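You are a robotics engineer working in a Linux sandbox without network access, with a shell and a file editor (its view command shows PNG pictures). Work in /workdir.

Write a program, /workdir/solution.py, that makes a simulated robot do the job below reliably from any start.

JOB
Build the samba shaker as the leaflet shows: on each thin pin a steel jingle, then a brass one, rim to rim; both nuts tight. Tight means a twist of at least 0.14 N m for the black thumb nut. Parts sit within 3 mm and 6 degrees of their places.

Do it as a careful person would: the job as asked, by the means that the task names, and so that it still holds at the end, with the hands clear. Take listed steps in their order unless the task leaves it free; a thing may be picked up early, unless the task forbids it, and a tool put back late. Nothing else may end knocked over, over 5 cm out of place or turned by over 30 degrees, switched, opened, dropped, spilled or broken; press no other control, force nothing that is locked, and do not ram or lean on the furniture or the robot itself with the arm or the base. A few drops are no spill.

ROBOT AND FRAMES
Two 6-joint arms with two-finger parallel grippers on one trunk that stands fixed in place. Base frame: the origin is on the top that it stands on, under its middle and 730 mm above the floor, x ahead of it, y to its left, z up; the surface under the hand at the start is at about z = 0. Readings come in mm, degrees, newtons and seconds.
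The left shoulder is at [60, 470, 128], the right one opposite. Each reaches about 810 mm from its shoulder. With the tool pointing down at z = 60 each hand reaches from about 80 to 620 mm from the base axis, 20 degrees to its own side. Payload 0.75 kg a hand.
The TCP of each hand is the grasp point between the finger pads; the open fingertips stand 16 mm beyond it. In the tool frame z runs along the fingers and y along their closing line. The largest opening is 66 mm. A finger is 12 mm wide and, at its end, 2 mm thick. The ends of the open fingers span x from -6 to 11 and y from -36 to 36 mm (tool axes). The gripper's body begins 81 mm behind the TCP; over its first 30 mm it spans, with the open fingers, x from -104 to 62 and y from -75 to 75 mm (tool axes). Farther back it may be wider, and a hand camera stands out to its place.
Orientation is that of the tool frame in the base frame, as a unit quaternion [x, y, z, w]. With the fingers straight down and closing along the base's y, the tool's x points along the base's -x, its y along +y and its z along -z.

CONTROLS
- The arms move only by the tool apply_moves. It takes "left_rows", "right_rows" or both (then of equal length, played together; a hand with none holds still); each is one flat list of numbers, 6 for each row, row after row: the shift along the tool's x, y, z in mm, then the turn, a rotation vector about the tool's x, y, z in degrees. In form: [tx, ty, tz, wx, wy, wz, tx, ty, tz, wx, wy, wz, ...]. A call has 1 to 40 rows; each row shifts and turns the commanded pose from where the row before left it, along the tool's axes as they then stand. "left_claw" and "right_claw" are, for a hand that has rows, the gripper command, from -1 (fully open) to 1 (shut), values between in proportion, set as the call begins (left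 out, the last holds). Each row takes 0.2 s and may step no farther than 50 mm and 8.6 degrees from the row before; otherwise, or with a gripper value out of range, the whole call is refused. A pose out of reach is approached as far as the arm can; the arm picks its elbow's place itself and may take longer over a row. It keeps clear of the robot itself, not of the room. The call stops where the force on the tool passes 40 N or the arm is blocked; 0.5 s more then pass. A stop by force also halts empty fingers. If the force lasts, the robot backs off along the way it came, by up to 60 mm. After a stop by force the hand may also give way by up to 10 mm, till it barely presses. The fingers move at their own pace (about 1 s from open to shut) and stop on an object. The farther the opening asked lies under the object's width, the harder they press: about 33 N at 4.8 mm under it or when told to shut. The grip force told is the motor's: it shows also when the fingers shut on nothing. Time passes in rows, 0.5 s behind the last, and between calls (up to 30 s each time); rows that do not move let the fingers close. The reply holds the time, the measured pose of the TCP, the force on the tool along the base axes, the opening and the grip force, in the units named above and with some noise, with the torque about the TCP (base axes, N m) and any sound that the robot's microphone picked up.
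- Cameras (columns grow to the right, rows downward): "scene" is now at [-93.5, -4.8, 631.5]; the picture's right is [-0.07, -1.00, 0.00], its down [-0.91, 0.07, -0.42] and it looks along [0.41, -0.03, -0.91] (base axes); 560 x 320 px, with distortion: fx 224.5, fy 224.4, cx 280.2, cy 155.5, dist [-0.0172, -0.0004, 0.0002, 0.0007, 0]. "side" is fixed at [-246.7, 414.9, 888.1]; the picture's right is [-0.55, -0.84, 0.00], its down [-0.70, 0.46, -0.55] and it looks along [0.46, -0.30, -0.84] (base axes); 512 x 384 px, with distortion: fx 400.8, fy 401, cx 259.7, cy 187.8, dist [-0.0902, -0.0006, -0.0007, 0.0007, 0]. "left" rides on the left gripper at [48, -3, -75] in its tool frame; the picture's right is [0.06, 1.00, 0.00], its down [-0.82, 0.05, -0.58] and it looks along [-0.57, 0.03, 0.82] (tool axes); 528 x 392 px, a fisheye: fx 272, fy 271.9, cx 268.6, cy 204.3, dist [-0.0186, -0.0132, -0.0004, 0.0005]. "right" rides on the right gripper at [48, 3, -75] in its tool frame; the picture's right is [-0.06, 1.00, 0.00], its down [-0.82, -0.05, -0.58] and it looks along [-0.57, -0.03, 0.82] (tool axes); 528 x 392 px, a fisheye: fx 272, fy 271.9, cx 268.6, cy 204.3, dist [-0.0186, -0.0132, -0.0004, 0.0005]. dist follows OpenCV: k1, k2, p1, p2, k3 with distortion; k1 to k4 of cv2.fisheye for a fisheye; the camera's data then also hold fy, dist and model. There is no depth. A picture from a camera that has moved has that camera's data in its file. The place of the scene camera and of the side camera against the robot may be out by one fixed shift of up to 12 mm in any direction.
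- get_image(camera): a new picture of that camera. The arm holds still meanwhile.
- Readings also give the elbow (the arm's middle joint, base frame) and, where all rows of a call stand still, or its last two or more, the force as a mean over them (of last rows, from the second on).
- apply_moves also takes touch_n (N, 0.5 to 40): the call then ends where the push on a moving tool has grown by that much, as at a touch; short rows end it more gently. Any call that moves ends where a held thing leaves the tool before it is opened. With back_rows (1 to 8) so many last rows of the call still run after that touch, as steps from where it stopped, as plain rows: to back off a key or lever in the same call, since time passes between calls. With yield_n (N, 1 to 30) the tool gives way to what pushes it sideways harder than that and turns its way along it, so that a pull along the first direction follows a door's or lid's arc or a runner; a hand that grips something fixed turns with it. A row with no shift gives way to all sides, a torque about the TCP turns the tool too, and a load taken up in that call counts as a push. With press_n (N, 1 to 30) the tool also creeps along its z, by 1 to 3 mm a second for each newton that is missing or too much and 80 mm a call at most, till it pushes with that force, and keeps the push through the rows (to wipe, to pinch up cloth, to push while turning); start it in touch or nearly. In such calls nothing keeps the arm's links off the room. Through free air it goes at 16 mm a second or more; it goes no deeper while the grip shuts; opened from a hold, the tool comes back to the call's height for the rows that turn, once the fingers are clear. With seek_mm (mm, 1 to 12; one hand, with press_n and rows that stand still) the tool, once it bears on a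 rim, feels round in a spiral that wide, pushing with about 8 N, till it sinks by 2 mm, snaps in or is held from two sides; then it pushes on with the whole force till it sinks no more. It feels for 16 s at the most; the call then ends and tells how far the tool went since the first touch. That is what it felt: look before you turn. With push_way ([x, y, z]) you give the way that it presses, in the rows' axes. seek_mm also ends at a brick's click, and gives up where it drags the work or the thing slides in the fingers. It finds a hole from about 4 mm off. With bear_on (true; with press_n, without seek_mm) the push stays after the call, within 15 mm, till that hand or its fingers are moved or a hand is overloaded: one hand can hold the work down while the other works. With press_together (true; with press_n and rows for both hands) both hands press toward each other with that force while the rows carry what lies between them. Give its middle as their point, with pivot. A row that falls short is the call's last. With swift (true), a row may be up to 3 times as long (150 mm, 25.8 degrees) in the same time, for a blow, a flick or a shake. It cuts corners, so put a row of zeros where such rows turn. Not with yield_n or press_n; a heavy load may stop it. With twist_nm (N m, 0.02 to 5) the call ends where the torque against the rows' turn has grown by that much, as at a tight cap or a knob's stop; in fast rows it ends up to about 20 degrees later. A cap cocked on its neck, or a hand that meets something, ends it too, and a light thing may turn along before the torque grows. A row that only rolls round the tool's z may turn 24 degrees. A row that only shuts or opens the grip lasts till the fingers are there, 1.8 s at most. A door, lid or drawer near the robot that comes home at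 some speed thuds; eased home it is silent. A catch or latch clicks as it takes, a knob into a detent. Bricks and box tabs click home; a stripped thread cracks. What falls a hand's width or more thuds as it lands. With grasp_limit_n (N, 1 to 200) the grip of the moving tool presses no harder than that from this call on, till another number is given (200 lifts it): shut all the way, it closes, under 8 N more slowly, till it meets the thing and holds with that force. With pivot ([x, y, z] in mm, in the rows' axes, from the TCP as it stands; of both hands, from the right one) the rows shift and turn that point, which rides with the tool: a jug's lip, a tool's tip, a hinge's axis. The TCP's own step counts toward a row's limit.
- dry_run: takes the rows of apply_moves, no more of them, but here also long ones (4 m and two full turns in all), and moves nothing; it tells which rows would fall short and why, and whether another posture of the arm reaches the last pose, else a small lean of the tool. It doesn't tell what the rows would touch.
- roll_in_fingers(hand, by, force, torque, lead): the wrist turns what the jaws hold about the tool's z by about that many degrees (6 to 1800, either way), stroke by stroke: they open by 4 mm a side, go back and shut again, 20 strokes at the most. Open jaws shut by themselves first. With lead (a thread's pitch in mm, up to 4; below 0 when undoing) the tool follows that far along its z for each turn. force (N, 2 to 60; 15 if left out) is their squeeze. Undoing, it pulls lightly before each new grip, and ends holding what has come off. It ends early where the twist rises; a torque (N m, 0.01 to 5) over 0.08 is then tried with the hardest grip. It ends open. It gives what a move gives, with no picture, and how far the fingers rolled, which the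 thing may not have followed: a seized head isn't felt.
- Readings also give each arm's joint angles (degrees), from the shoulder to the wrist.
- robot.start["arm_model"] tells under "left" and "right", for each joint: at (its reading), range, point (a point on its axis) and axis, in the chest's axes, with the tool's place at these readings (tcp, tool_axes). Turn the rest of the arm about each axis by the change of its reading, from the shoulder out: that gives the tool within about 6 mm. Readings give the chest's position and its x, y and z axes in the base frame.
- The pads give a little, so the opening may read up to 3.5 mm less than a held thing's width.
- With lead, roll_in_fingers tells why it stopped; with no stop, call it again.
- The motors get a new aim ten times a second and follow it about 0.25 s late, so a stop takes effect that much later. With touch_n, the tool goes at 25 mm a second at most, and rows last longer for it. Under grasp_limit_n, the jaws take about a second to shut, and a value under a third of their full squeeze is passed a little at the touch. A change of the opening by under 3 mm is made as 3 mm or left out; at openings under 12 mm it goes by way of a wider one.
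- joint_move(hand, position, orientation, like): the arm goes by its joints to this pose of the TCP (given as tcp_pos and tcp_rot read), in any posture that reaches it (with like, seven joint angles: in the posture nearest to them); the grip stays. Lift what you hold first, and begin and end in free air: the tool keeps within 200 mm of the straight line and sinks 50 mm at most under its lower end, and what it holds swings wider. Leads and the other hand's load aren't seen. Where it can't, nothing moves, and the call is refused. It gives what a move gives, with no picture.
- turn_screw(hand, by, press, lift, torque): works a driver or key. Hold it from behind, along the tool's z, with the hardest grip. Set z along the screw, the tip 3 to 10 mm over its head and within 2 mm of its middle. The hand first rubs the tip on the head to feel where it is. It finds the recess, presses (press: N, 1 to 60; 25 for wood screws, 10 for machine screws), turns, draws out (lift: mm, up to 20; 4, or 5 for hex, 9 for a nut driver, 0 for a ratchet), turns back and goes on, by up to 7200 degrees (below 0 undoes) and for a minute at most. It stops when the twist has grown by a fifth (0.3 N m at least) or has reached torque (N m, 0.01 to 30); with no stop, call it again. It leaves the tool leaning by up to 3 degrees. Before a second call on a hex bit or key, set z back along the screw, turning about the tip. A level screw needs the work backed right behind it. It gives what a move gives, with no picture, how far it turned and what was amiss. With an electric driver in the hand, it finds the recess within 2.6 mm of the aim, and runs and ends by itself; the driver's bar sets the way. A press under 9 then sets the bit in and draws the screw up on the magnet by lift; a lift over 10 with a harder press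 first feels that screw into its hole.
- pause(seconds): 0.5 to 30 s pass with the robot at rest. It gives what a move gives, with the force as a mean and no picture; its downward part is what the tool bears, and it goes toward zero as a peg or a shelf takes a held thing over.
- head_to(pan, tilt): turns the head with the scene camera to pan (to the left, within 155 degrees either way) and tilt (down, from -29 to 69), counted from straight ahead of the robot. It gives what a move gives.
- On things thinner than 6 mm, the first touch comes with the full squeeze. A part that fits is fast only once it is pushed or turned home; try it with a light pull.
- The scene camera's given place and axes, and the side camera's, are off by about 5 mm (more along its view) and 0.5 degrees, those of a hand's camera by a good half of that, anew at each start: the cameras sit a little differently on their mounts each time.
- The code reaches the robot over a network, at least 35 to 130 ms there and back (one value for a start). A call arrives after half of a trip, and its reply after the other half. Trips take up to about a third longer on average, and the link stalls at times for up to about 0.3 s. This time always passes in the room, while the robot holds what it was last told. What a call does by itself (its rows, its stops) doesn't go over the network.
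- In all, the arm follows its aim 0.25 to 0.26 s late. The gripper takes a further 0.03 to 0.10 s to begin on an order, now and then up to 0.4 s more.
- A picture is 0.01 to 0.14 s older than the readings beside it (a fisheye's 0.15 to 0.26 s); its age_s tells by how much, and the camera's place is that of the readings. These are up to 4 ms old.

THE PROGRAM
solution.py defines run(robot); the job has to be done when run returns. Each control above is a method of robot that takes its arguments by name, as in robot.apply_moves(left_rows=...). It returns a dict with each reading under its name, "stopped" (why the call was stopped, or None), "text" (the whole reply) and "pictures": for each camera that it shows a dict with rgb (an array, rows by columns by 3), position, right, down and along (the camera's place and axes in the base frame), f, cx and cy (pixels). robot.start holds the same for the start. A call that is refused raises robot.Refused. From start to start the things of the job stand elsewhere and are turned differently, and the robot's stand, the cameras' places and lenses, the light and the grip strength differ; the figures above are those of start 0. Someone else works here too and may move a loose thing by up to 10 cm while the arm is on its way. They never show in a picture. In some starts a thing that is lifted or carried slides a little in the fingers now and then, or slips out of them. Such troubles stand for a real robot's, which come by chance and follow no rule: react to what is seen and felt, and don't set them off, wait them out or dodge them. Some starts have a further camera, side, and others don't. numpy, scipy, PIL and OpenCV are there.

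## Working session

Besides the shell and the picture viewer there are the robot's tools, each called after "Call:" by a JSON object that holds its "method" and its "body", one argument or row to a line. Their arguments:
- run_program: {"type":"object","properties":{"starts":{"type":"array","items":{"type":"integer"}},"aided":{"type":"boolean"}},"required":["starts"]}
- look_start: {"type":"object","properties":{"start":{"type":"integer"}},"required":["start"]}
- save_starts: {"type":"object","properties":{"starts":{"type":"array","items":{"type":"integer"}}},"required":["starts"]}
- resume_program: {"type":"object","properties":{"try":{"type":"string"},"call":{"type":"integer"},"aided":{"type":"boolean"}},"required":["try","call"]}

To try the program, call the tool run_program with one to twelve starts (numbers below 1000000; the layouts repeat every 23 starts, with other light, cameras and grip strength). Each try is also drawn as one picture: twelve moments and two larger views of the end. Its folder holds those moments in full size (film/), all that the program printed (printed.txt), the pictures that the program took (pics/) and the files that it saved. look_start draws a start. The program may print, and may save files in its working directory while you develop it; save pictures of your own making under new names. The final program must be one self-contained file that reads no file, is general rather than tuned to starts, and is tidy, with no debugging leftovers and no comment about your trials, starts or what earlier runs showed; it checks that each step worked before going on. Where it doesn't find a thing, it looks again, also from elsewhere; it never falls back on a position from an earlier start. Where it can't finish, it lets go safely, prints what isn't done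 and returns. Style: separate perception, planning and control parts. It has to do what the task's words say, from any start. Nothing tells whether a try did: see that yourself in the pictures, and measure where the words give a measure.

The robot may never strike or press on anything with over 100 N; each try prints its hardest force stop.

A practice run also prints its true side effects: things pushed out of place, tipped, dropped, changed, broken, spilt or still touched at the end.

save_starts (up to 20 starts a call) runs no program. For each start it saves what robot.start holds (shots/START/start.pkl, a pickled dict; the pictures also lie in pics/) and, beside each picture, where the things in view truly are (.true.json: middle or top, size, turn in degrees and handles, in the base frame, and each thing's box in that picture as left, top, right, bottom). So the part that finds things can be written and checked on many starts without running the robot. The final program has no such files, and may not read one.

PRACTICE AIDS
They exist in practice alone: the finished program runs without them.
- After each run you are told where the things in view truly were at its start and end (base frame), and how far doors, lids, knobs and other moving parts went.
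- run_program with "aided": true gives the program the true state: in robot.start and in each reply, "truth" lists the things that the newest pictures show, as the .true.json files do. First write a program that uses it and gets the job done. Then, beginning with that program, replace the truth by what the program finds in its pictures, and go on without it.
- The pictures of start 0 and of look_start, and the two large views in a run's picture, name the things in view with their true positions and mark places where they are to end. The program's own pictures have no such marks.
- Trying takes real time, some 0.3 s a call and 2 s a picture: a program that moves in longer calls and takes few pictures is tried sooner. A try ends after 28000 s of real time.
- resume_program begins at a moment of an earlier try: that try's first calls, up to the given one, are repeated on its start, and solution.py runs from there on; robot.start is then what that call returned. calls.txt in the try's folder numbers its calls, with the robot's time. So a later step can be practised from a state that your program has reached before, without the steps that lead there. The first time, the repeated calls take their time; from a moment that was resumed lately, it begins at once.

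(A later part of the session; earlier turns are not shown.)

View /workdir/view/scene_a.png

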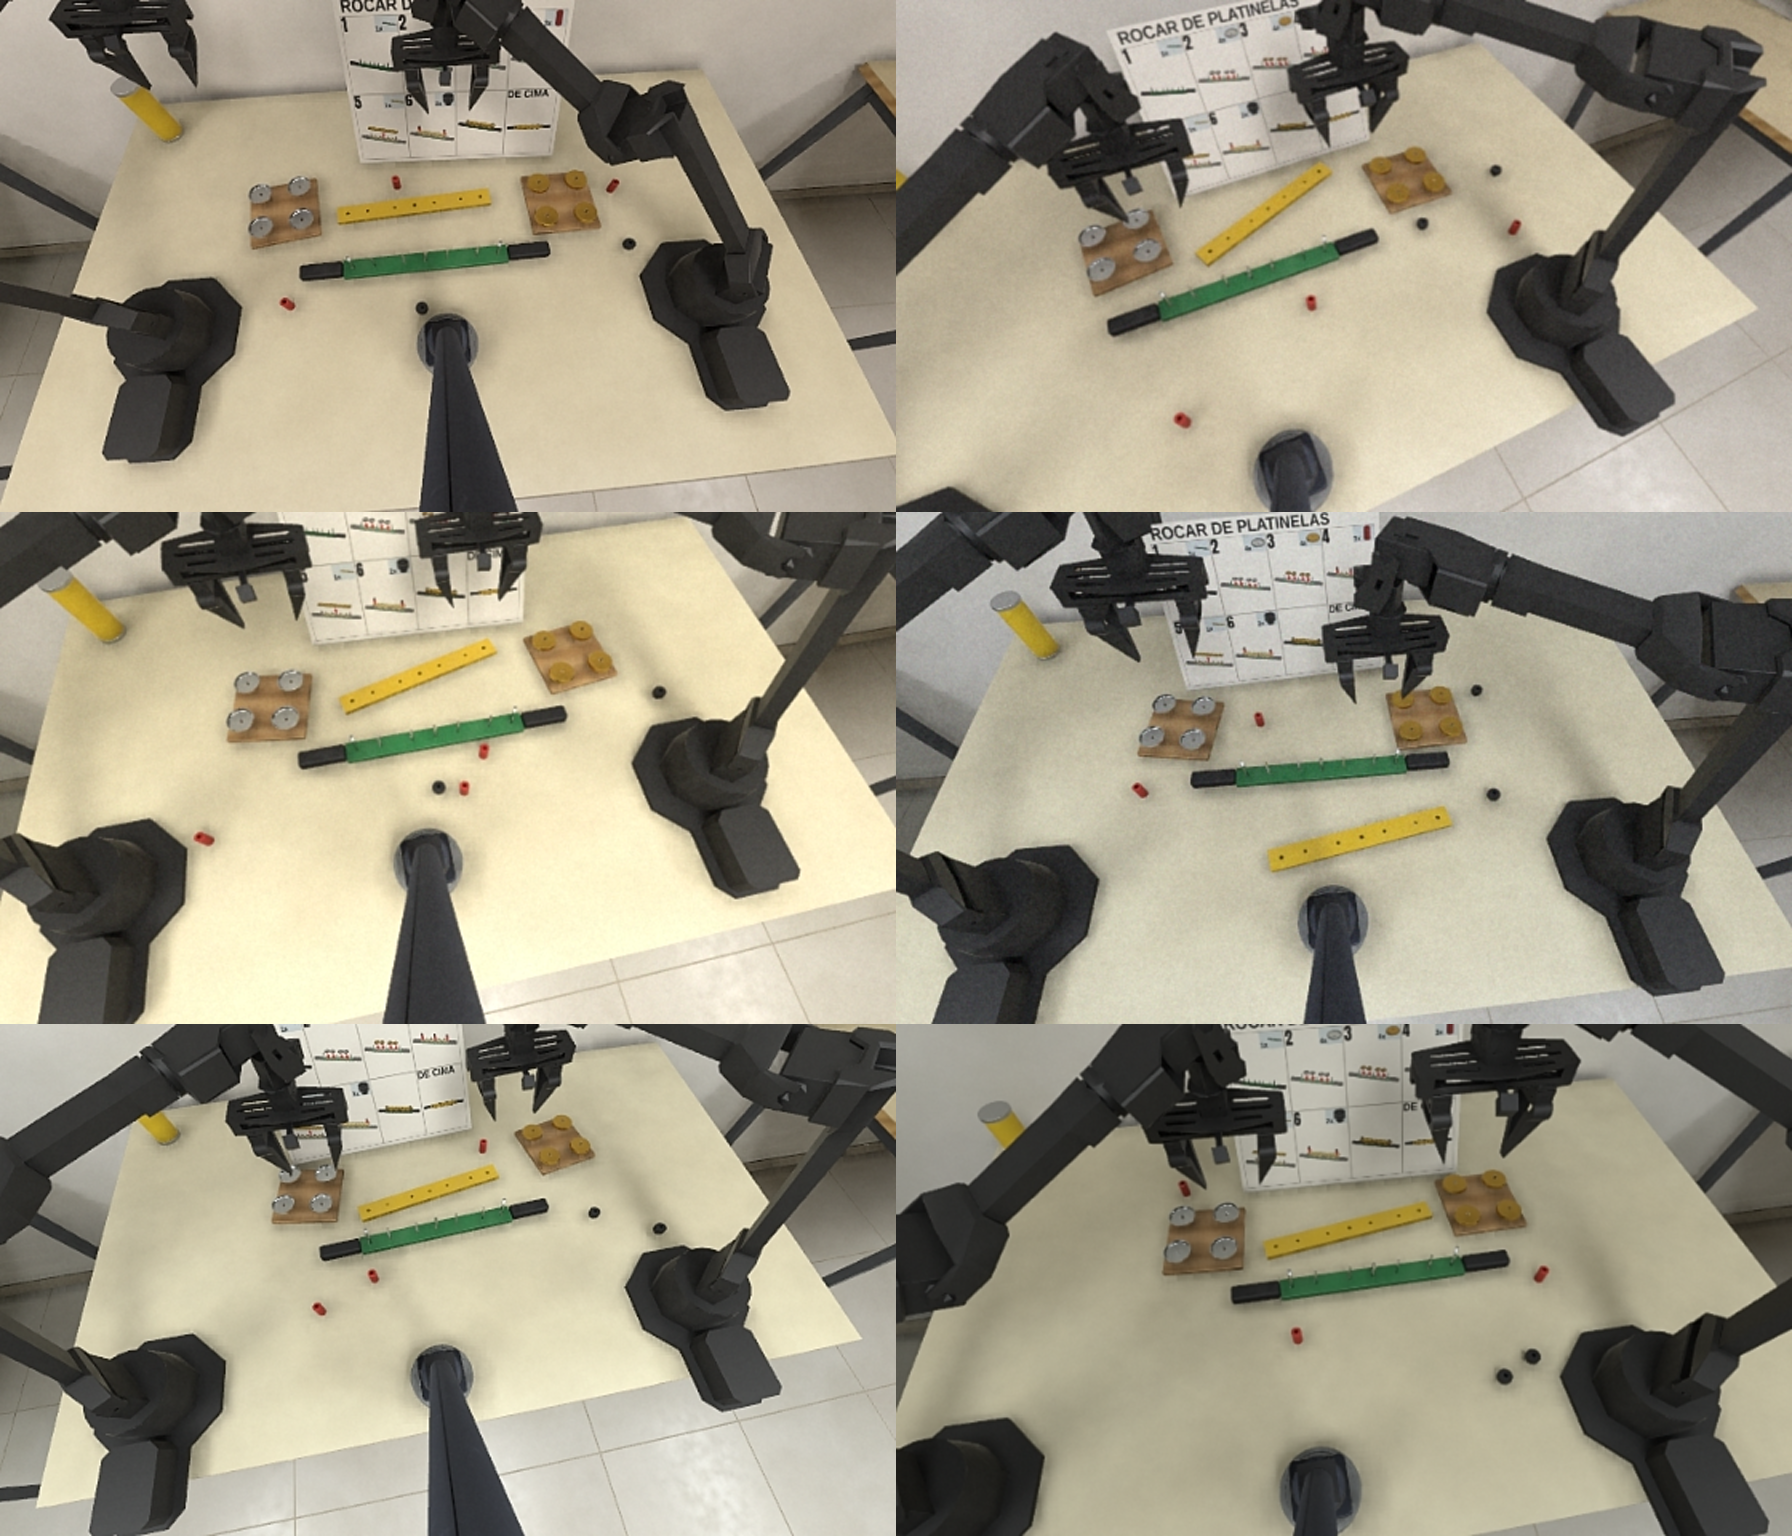

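```bash
cd /workdir; cat > solution.py <<'E'
import numpy as np, pickle, time
from scipy.spatial.transform import Rotation as Rot
DOWN=np.array([[-1,0,0],[0,1,0],[0,0,-1.]])
def run(robot):
    st={'r':robot.start}
    print([m for m in dir(robot) if not m.startswith('_')])
    def pose(h): return np.array(st['r'][h+'_tcp_pos']), Rot.from_quat(st['r'][h+'_tcp_rot']).as_matrix()
    def goto(h,p,R,**kw):
        p0,R0=pose(h)
        dR=Rot.from_matrix(R0.T@R).as_rotvec()
        n=int(max(np.ceil(np.linalg.norm(np.array(p)-p0)/30),np.ceil(np.degrees(np.linalg.norm(dR))/7),1))
        rows=[];Rk=R0
        for k in range(n):
            rows+=list(Rk.T@((np.array(p)-p0)/n))+list(np.degrees(dR/n))
            Rk=Rk@Rot.from_rotvec(dR/n).as_matrix()
        r=robot.apply_moves(**{h+'_rows':[float(v) for v in rows]},**kw); st['r']=r
        p1,R1=pose(h)
        print('goto',h,p,'->',p1,np.degrees(Rot.from_matrix(R1@R.T).as_rotvec()).round(2),r['stopped'],list(r['pictures']),r['t'])
        return r
    r=goto('right',[300,-300,250],DOWN); print(r['text'])
    r=robot.apply_moves(right_rows=[0]*6); print(r['text']); st['r']=r
    r=robot.apply_moves(right_rows=[0]*6); print(r['right_tcp_pos']); st['r']=r
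    r=robot.apply_moves(right_rows=[0]*6); print(r['right_tcp_pos']); st['r']=r
    r=robot.head_to(pan=-5,tilt=38); print(r['text'],list(r['pictures']))
    r=robot.get_image(camera='scene'); print(r['text'],r.keys())
    for y in (60,-50,-160):
      for z in (260,150):
        R=Rot.from_euler('y',-25,degrees=True).as_matrix()@DOWN
        goto('right',[360 if z<200 else 400,y,z],R)
        robot.get_image(camera='right')
    goto('right',[300,-50,200],DOWN)
    for p in ([165,-100,110],[165,30,110],[235,-215,80],[165,-361,70]):
        goto('right',p,DOWN); robot.get_image(camera='right')
    goto('right',[165,-100,150],DOWN)
    goto('right',[190,-70,80],Rot.from_euler('y',-25,degrees=True).as_matrix()@DOWN);robot.get_image(camera='right')
    for p in ([250,341,150],[250,341,80],[165,160,110],[100,279,80]):
        goto('left',p,DOWN); robot.get_image(camera='left')
E
```

```text
(no output)
```

Call:
{"method": "run_program", "body": {
  "starts": [0],
  "aided": true
}}

```text
start 0: the program ran to its end; ended at 37 s after 38 calls; force stops 0; side effects: none; picture: runs/003_start0/film.png
truly, at the start (base frame, mm): green shaker frame middle [161.0, 28.0, 32.0], turned -89.0 degrees; steel jingle middle [250.0, 341.0, 28.0], turned -82.0 degrees; steel jingle middle [328.0, 352.0, 28.0], turned -82.0 degrees; steel jingle middle [262.0, 264.0, 28.0], turned -82.0 degrees; steel jingle middle [339.0, 275.0, 28.0], turned -82.0 degrees; brass jingle middle [232.0, -213.0, 23.0], turned -89.0 degrees; brass jingle middle [310.0, -211.0, 23.0], turned -89.0 degrees; brass jingle middle [234.0, -291.0, 23.0], turned -89.0 degrees; brass jingle middle [312.0, -289.0, 23.0], turned -89.0 degrees; red spacer middle [97.0, 279.0, 15.0],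 turned -53.0 degrees; red spacer middle [340.0, 80.0, 15.0], turned 118.0 degrees; red spacer middle [294.0, -365.0, 15.0], turned 46.0 degrees; yellow top rail middle [286.0, 45.0, 5.0], turned -86.0 degrees; black thumb nut middle [163.0, -361.0, 10.0], turned -109.0 degrees; black thumb nut middle [70.0, 40.0, 10.0], turned -79.0 degrees; shaker leaflet middle [495.0, -55.0, 133.0], turned -92.0 degrees
truly, at the end (base frame, mm): green shaker frame middle [161.0, 28.0, 32.0], turned -89.0 degrees; steel jingle middle [250.0, 341.0, 28.0], turned -82.0 degrees; steel jingle middle [328.0, 352.0, 28.0], turned -82.0 degrees; steel jingle middle [262.0, 264.0, 28.0], turned -82.0 degrees; steel jingle middle [339.0, 275.0, 28.0], turned -82.0 degrees; brass jingle middle [232.0, -213.0, 23.0], turned -89.0 degrees; brass jingle middle [310.0, -211.0, 23.0], turned -89.0 degrees; brass jingle middle [234.0, -291.0, 23.0], turned -89.0 degrees; brass jingle middle [312.0, -289.0, 23.0], turned -89.0 degrees; red spacer middle [97.0, 279.0, 15.0], turned -53.0 degrees; red spacer middle [340.0, 80.0, 15.0], turned 118.0 degrees; red spacer middle [294.0, -365.0, 15.0], turned 46.0 degrees; yellow top rail middle [286.0, 45.0, 5.0], turned -86.0 degrees; black thumb nut middle [163.0, -361.0, 10.0], turned -109.0 degrees; black thumb nut middle [70.0, 40.0, 10.0], turned -79.0 degrees; jingle peg board middle [295.0, 308.0, 16.0], turned -82.0 degrees
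0.5, 92.7, 34.8]
right_elbow: [53.9, -473.9, 434.0]
right joints allow a turn about the tool's z of: [140.0, -210.0]
chest position: [-0.2, -0.1, 128.2]
chest axes: [[1.0, 0.0, 0.0], [0.0, 1.0, 0.0], [0.0, 0.0, 1.0]]
head pan, tilt: [-4.1, 65.4]
[300.5, -300.8, 249.7]
[300.5, -300.9, 249.6]
t: 6.3
left_tcp_pos: [374.3, 378.1, 273.0]
left_tcp_rot: [0.001, 1.0, 0.004, -0.01]
left_contact_force: [-1.1, 0.8, -0.7]
left_moment: [-0.04, -0.01, -0.05]
left_grip_width: 65.9
left_gripper_force: 0.1
left_joint angles: [16.4, -4.8, 0.0, 87.0, -0.1, 99.0, 16.2]
left_elbow: [93.1, 460.0, 432.0]
right_tcp_pos: [300.3, -301.0, 249.6]
right_tcp_rot: [0.001, 1.0, 0.005, 0.0]
right_contact_force: [3.1, 3.0, 1.0]
right_moment: [-0.01, -0.04, -0.05]
right_grip_width: 65.9
right_gripper_force: 0.2
right_joint angles: [34.8, -12.5, 0.0, 99.6, 0.5, 92.7, 34.8]
right_elbow: [53.9, -473.9, 434.0]
chest position: [-0.2, -0.1, 128.2]
chest axes: [[1.0, 0.0, 0.0], [0.0, 1.0, 0.0], [0.0, 0.0, 1.0]]
head pan, tilt: [-4.9, 37.9] []
taken dict_keys(['stopped', 'text', 'taken', 'truth', 'pictures'])
goto right [400, 60, 260] -> [377.4 -21.9 255.6] [-0.4   6.11 -0.32] None [] 9.2
goto right [360, 60, 150] -> [358.8  59.5 150.9] [-0.12 -0.29  0.56] None [] 10.9
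goto right [400, -50, 260] -> [399.7 -47.3 251.2] [-0.04 -0.29 -0.36] None [] 12.8
goto right [360, -50, 150] -> [361.5 -50.9 151. ] [-0.25  0.51  0.06] None [] 14.2
goto right [400, -160, 260] -> [ 395.5 -158.7  254.9] [ 0.02  0.4  -0.11] None [] 16.0
goto right [360, -160, 150] -> [ 366.1 -161.9  157.1] [ 0.5  -0.41 -0.12] None [] 17.4
goto right [300, -50, 200] -> [296.5 -54.4 200.8] [-0.23 -0.8   0.34] None [] 19.1
goto right [165, -100, 110] -> [167.3 -93.6 110.6] [ 0.   -0.34  0.34] None [] 20.9
goto right [165, 30, 110] -> [164.8  24.  113.2] [ 0.11 -0.23  0.  ] None [] 22.5
goto right [235, -215, 80] -> [ 232.7 -208.6   77.6] [ 0.46  0.34 -0.34] None [] 25.0
goto right [165, -361, 70] -> [ 168.4 -352.9   72. ] [0.92 0.   0.  ] None [] 26.8
goto right [165, -100, 150] -> [ 166.  -107.7  144.8] [-0.8   0.34  0.11] None [] 29.3
goto right [190, -70, 80] -> [190.4 -65.7  84.1] [ 0.32  0.04 -0.4 ] None [] 30.6
goto left [250, 341, 150] -> [252.3 339.3 149.5] [ 0.   -0.23  0.23] None [] 32.5
goto left [250, 341, 80] -> [250.4 340.6  82.7] [-0.23 -0.46  0.11] None [] 33.7
goto left [165, 160, 110] -> [162.8 166.9 106.8] [ 0.92  0.   -0.46] None [] 35.8
goto left [100, 279, 80] -> [102.1 272.5  80.4] [-0.34 -0.11  0.23] None [] 37.4
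```

```bash
cd /workdir; ls runs/003_start0 runs/003_start0/pics; head -c 2500 runs/003_start0/printed.txt; head -8 runs/003_start0/calls.txt | cut -c1-300
```

```text
runs/003_start0:
calls.txt
film
film.png
pics
printed.txt
solution.py

runs/003_start0/pics:
000_left.json
000_left.png
000_right.json
000_right.png
000_scene.json
000_scene.png
000_side.json
000_side.png
007_scene.json
007_scene.png
009_right.json
009_right.png
011_right.json
011_right.png
014_right.json
014_right.png
016_right.json
016_right.png
018_right.json
018_right.png
020_right.json
020_right.png
024_right.json
024_right.png
026_right.json
026_right.png
029_right.json
029_right.png
031_right.json
031_right.png
035_right.json
035_right.png
037_left.json
037_left.png
039_left.json
039_left.png
042_left.json
042_left.png
044_left.json
044_left.png
['Refused', 'start']
goto right [300, -300, 250] -> [ 301.  -300.6  249.9] [ 0.57 -0.11 -0.11] None [] 2.7
t: 2.7
left_tcp_pos: [374.3, 378.1, 272.9]
left_tcp_rot: [0.001, 1.0, 0.004, -0.01]
left_contact_force: [-0.2, 0.1, -1.3]
left_moment: [-0.07, 0.0, -0.04]
left_grip_width: 65.9
left_gripper_force: 0.1
left_joint angles: [16.4, -4.8, 0.0, 87.0, -0.1, 99.0, 16.2]
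left_elbow: [93.1, 460.0, 432.0]
right_tcp_pos: [301.0, -300.6, 249.9]
right_tcp_rot: [0.001, 1.0, 0.005, 0.001]
right_contact_force: [3.1, 2.5, 1.0]
right_moment: [0.0, -0.08, -0.05]
right_grip_width: 65.9
right_gripper_force: 0.2
right_joint angles: [34.8, -12.4, 0.0, 99.4, 0.5, 92.7, 34.9]
right_elbow: [55.0, -474.1, 433.9]
right joints allow a turn about the tool's z of: [140.0, -210.0]
chest position: [-0.2, -0.1, 128.2]
chest axes: [[1.0, 0.0, 0.0], [0.0, 1.0, 0.0], [0.0, 0.0, 1.0]]
head pan, tilt: [-4.1, 65.4]
t: 3.4
left_tcp_pos: [374.3, 378.1, 272.9]
left_tcp_rot: [0.001, 1.0, 0.004, -0.01]
left_contact_force: [-0.9, -0.4, -0.9]
left_mean force: [-0.29, 0.41, -0.48]
left_moment: [-0.05, -0.02, -0.03]
left_grip_width: 65.9
left_gripper_force: 0.0
left_joint angles: [16.4, -4.8, 0.0, 87.0, -0.1, 99.0, 16.2]
left_elbow: [93.1, 460.0, 432.0]
right_tcp_pos: [300.6, -300.7, 249.8]
right_tcp_rot: [0.001, 1.0, 0.005, 0.0]
right_contact_force: [3.5, 2.7, 1.6]
right_mean force: [2.81, 3.05, 1.98]
right_moment: [0.0, -0.08, -0.07]
right_grip_width: 65.9
right_gripper_force: 0.0
right_joint angles: [34.8, -12.5, 0.0, 99.5, 0.5, 92.7, 34.8]
right_elbow: [53.9, -473.9, 434.0]
right joints allow a turn about the tool's z of: [140.0, -210.0]
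chest position: [-0.2, -0.1, 128.2]
chest axes: [[1.0, 0.0, 0.0], [0.0, 1.0, 0.0], [0.0, 0.0, 1.0]]
head pan, tilt: [-4.1, 65.4]
[300.5, -300.8, 249.7]
[300.5, -300.9, 249.6]
t: 6.3
left_tcp_pos: [374.3, 378.1, 273.0]
left_tcp_rot: [0.001, 1.0, 0.004, -0.01]
left_contact_force: [-1.1, 0.8, -0.7]
left_moment: [-0.04, -0.01, -0.05]
left_grip_width: 65.9
left_gripper_force: 0.1
left_joint angles: [16.4, -4.8, 0.0, 87.0, -0.1, 99.0, 16.2]
left_elbow: [93.1, 460.0, 432.0]
right_tcp_pos: [300.3, -301.0, 249.6]
right_tcp_rot: [0.001, 1.0, 0.005, 0.0]
right_contact_force: [3.1, 3.0, 1.0]
right_moment: [-0.01, -0.04, -0.05]
right_grip_width: 65.9
right_gripper_force: 0.2
right_joint angles: [34.8, -12.5, 0.0, 99.6, 0.5, 92.7, 34.8]
right_elbow: [53.9, -473.9, 434.0]
chest position: [-0.2, -0.1, 128.2]
chest axes: [[1.0, 0.0, 0.0], [0.0, 1.0, 0.0], [0.0, 0.0, 1.0]]
head pan1 2.7 s apply_moves
2 3.4 s apply_moves
3 4.2 s apply_moves
4 5.0 s apply_moves
5 6.3 s head_to
6 6.4 s get_image
7 9.2 s apply_moves
8 9.3 s get_image
```

```bash
cd /workdir; cat > dev/m.py <<'E'
#!/usr/bin/env python3
"""montage: m.py out scale cols files..."""
import sys, cv2, numpy as np, os
out,scale,cols=sys.argv[1],float(sys.argv[2]),int(sys.argv[3])
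ims=[]
for f in sys.argv[4:]:
    crop=None; rot=False
    if f.endswith('@'): rot=True; f=f[:-1]
    if ':' in f: f,c=f.split(':'); crop=[int(v) for v in c.split(',')]
    im=cv2.imread(f)
    if crop: im=im[crop[1]:crop[3],crop[0]:crop[2]]
    if rot: im=im[::-1,::-1]
    im=cv2.resize(im,None,fx=scale,fy=scale,interpolation=cv2.INTER_CUBIC)
    cv2.putText(im,os.path.basename(f)[:-4],(4,14),0,0.5,(255,0,255),1)
    ims.append(im)
h=max(i.shape[0] for i in ims); w=max(i.shape[1] for i in ims)
rows=(len(ims)+cols-1)//cols
M=np.zeros((rows*h,cols*w,3),np.uint8)
for k,i in enumerate(ims): M[k//cols*h:k//cols*h+i.shape[0],k%cols*w:k%cols*w+i.shape[1]]=i
cv2.imwrite('view/'+out+'.png',M)
E
chmod +x dev/m.py; P=runs/003_start0/pics; dev/m.py a 1.7 2 $P/009_right.png@ $P/011_right.png@ $P/014_right.png@ $P/016_right.png@ 
```

```text
(no output)
```

View /workdir/view/a.png

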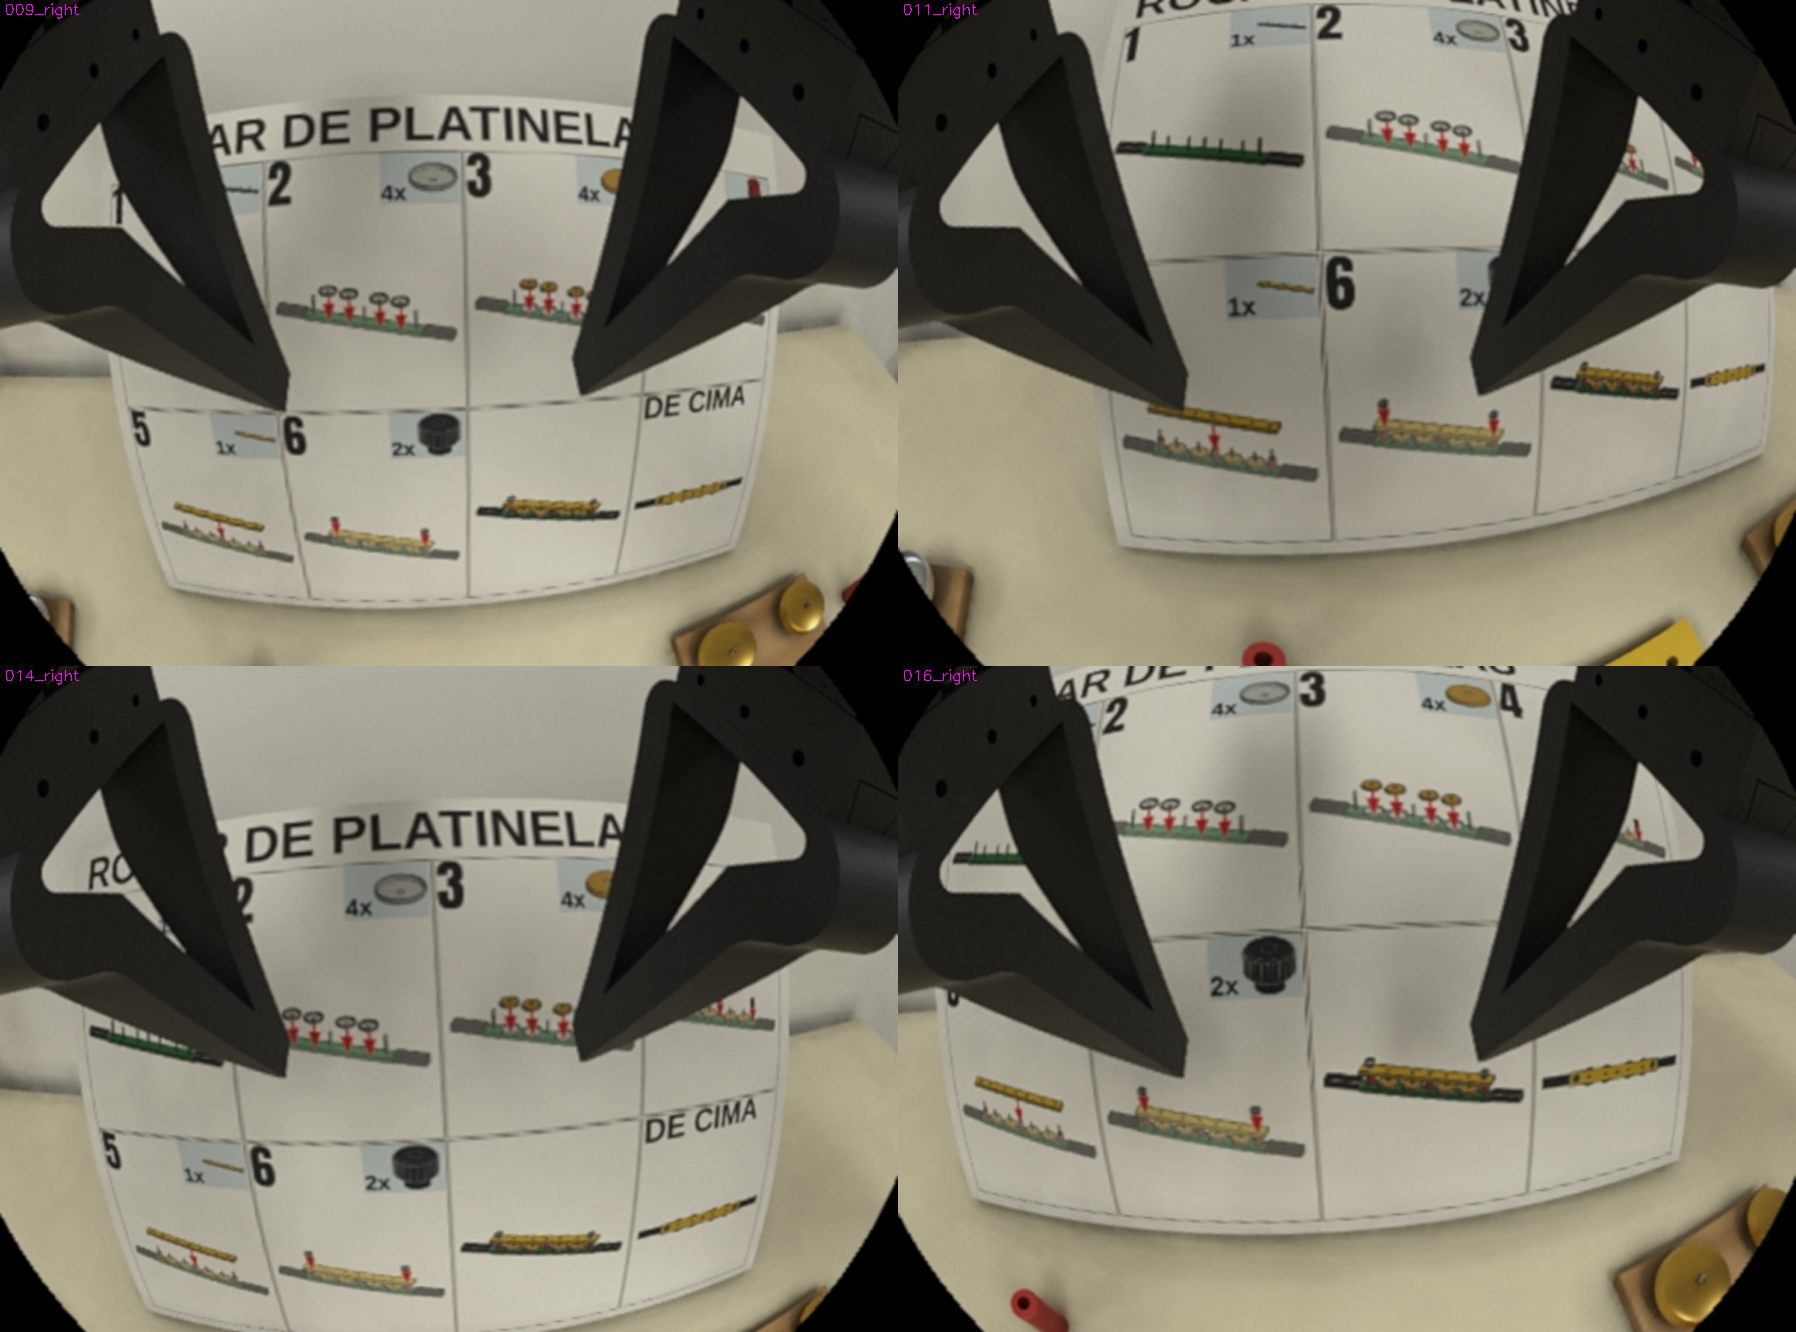

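```bash
cd /workdir; P=runs/003_start0/pics; dev/m.py a 1.25 3 $P/018_right.png@ $P/024_right.png@ $P/026_right.png@ $P/029_right.png@ $P/031_right.png@ $P/035_right.png@ $P/039_left.png@ $P/042_left.png@ $P/044_left.png@ 
```

```text
(no output)
```

View /workdir/view/a.png

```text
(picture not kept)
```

```bash
cd /workdir; cat > dev/xlib.py <<'E'
import numpy as np, pickle, time
from scipy.spatial.transform import Rotation as Rot
DOWN=np.array([[-1,0,0],[0,1,0],[0,0,-1.]])
def Rz(d): return Rot.from_euler('z',d,degrees=True).as_matrix()
def Ry(d): return Rot.from_euler('y',d,degrees=True).as_matrix()
def Rx(d): return Rot.from_euler('x',d,degrees=True).as_matrix()
class X:
    def __init__(s,robot):
        s.robot=robot; s.r=robot.start; s.log=[]; s.cmd={h:s.pose(h) for h in ('left','right')}; s.tag=''
        s.log.append(dict(kind='start',r=robot.start))
    def pose(s,h): return np.array(s.r[h+'_tcp_pos']), Rot.from_quat(s.r[h+'_tcp_rot']).as_matrix()
    def path(s,h,poses,**kw):
        p0,R0=s.cmd[h]; rows=[]
        for p,R in poses:
            rows+=list(R0.T@(np.array(p)-p0))+list(np.degrees(Rot.from_matrix(R0.T@R).as_rotvec())); p0,R0=np.array(p,float),R
        s.r=s.robot.apply_moves(**{h+'_rows':[float(v) for v in rows]},**kw); s.cmd[h]=(p0,R0)
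        s.log.append(dict(kind='move',h=h,cmd=s.cmd[h],r=s.r,tag=s.tag,kw=kw))
        if s.r['stopped']: print('stopped',s.r['stopped'])
        return s.r
    def goto(s,h,p,R,still=0,**kw):
        p0,R0=s.cmd[h]; p=np.array(p,float)
        dR=Rot.from_matrix(R0.T@R).as_rotvec()
        n=int(max(np.ceil(np.linalg.norm(p-p0)/30),np.ceil(np.degrees(np.linalg.norm(dR))/7),1))
        return s.path(h,[(p0+(p-p0)*k/n,R0@Rot.from_rotvec(dR*k/n).as_matrix()) for k in range(1,n+1)]+[(p,R)]*still,**kw)
    def pic(s,c):
        r=s.robot.get_image(camera=c); s.log.append(dict(kind='pic',c=c,r=r,last=s.r,tag=s.tag)); return r['pictures'][c]
    def save(s): pickle.dump(s.log,open('log.pkl','wb'))
E
cat dev/xlib.py > solution.py; cat >> solution.py <<'E'
def run(robot):
    x=X(robot)
    x.goto('right',[250,-100,200],DOWN)
    R=Rz(80)@DOWN
    p=np.array([165,-20,100.])
    x.goto('right',p,R,still=2)
    for ax in range(3):
        x.tag='tri%d'%ax
        for k,v in enumerate(list(range(1,11))+list(range(9,-11,-1))+list(range(-9,1))):
            q=p.copy(); q[ax]+=v*1.2
            x.goto('right',q,R)
            if k%4==1: x.pic('right')
    x.tag='creep'
    for k in range(4): x.goto('right',p,R,still=5)
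    x.tag='views'
    for pp,RR in (([165,-60,95],Rz(30)@DOWN),([200,-100,80],Ry(-30)@DOWN),([230,-100,70],Ry(-40)@DOWN),([230,-100,100],Ry(-30)@DOWN),([180,-100,150],DOWN),([200,-20,150],Ry(-10)@DOWN),([215,-10,80],Ry(-25)@DOWN)):
        x.goto('right',[pp[0],pp[1],140],RR); x.goto('right',pp,RR,still=2); x.pic('right')
    x.goto('right',[200,-60,150],DOWN)
    for pp,RR in (([190,-215,60],Ry(-35)@DOWN),([240,-215,55],DOWN),([110,-215,40],Ry(-30)@DOWN),([300,-50,50],Rz(90)@DOWN),([290,-30,50],Rz(0)@DOWN),([290,-365,55],Rz(0)@DOWN)):
        x.goto('right',[pp[0],pp[1],140],RR); x.goto('right',pp,RR,still=2); x.pic('right'); x.goto('right',[pp[0],pp[1],140],RR)
    for pp,RR in (([210,341,60],Ry(-35)@DOWN),([255,341,55],DOWN),([215,150,75],Ry(-30)@DOWN)):
        x.goto('left',[pp[0],pp[1],140],RR); x.goto('left',pp,RR,still=2); x.pic('left'); x.goto('left',[pp[0],pp[1],140],RR)
    x.goto('left',[250,300,140],DOWN)
    for c in (0,0.5,1,-1):
        x.goto('left',[250,300,140],DOWN,still=6,left_claw=c); print(c,x.r['left_grip_width']); x.pic('left')
    x.save()
E
```

```text
(no output)
```

Call:
{"method": "run_program", "body": {
  "starts": [0]
}}

```text
start 0: the program ran to its end; ended at 185 s after 223 calls; force stops 0; side effects: none; picture: runs/004_start0/film.png
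truly, at the start (base frame, mm): green shaker frame middle [161.0, 28.0, 32.0], turned -89.0 degrees; steel jingle middle [250.0, 341.0, 28.0], turned -82.0 degrees; steel jingle middle [328.0, 352.0, 28.0], turned -82.0 degrees; steel jingle middle [262.0, 264.0, 28.0], turned -82.0 degrees; steel jingle middle [339.0, 275.0, 28.0], turned -82.0 degrees; brass jingle middle [232.0, -213.0, 23.0], turned -89.0 degrees; brass jingle middle [310.0, -211.0, 23.0], turned -89.0 degrees; brass jingle middle [234.0, -291.0, 23.0], turned -89.0 degrees; brass jingle middle [312.0, -289.0, 23.0], turned -89.0 degrees; red spacer middle [97.0, 279.0, 15.0], turned -53.0 degrees; red spacer middle [340.0, 80.0, 15.0], turned 118.0 degrees; red spacer middle [294.0, -365.0, 15.0], turned 46.0 degrees; yellow top rail middle [286.0, 45.0, 5.0], turned -86.0 degrees; black thumb nut middle [163.0, -361.0, 10.0], turned -109.0 degrees; black thumb nut middle [70.0, 40.0, 10.0], turned -79.0 degrees; shaker leaflet middle [495.0, -55.0, 133.0], turned -92.0 degrees
truly, at the end (base frame, mm): green shaker frame middle [161.0, 28.0, 32.0], turned -89.0 degrees; steel jingle middle [250.0, 341.0, 28.0], turned -82.0 degrees; steel jingle middle [328.0, 352.0, 28.0], turned -82.0 degrees; steel jingle middle [262.0, 264.0, 28.0], turned -82.0 degrees; steel jingle middle [339.0, 275.0, 28.0], turned -82.0 degrees; brass jingle middle [232.0, -213.0, 23.0], turned -89.0 degrees; brass jingle middle [310.0, -211.0, 23.0], turned -89.0 degrees; brass jingle middle [234.0, -291.0, 23.0], turned -89.0 degrees; brass jingle middle [312.0, -289.0, 23.0], turned -89.0 degrees; red spacer middle [97.0, 279.0, 15.0], turned -53.0 degrees; red spacer middle [340.0, 80.0, 15.0], turned 118.0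 degrees; red spacer middle [294.0, -365.0, 15.0], turned 46.0 degrees; yellow top rail middle [286.0, 45.0, 5.0], turned -86.0 degrees; black thumb nut middle [163.0, -361.0, 10.0], turned -109.0 degrees; black thumb nut middle [70.0, 40.0, 10.0], turned -79.0 degrees; jingle peg board middle [295.0, 308.0, 16.0], turned -82.0 degrees
0 33.0
0.5 17.0
1 0.0
-1 65.9
```

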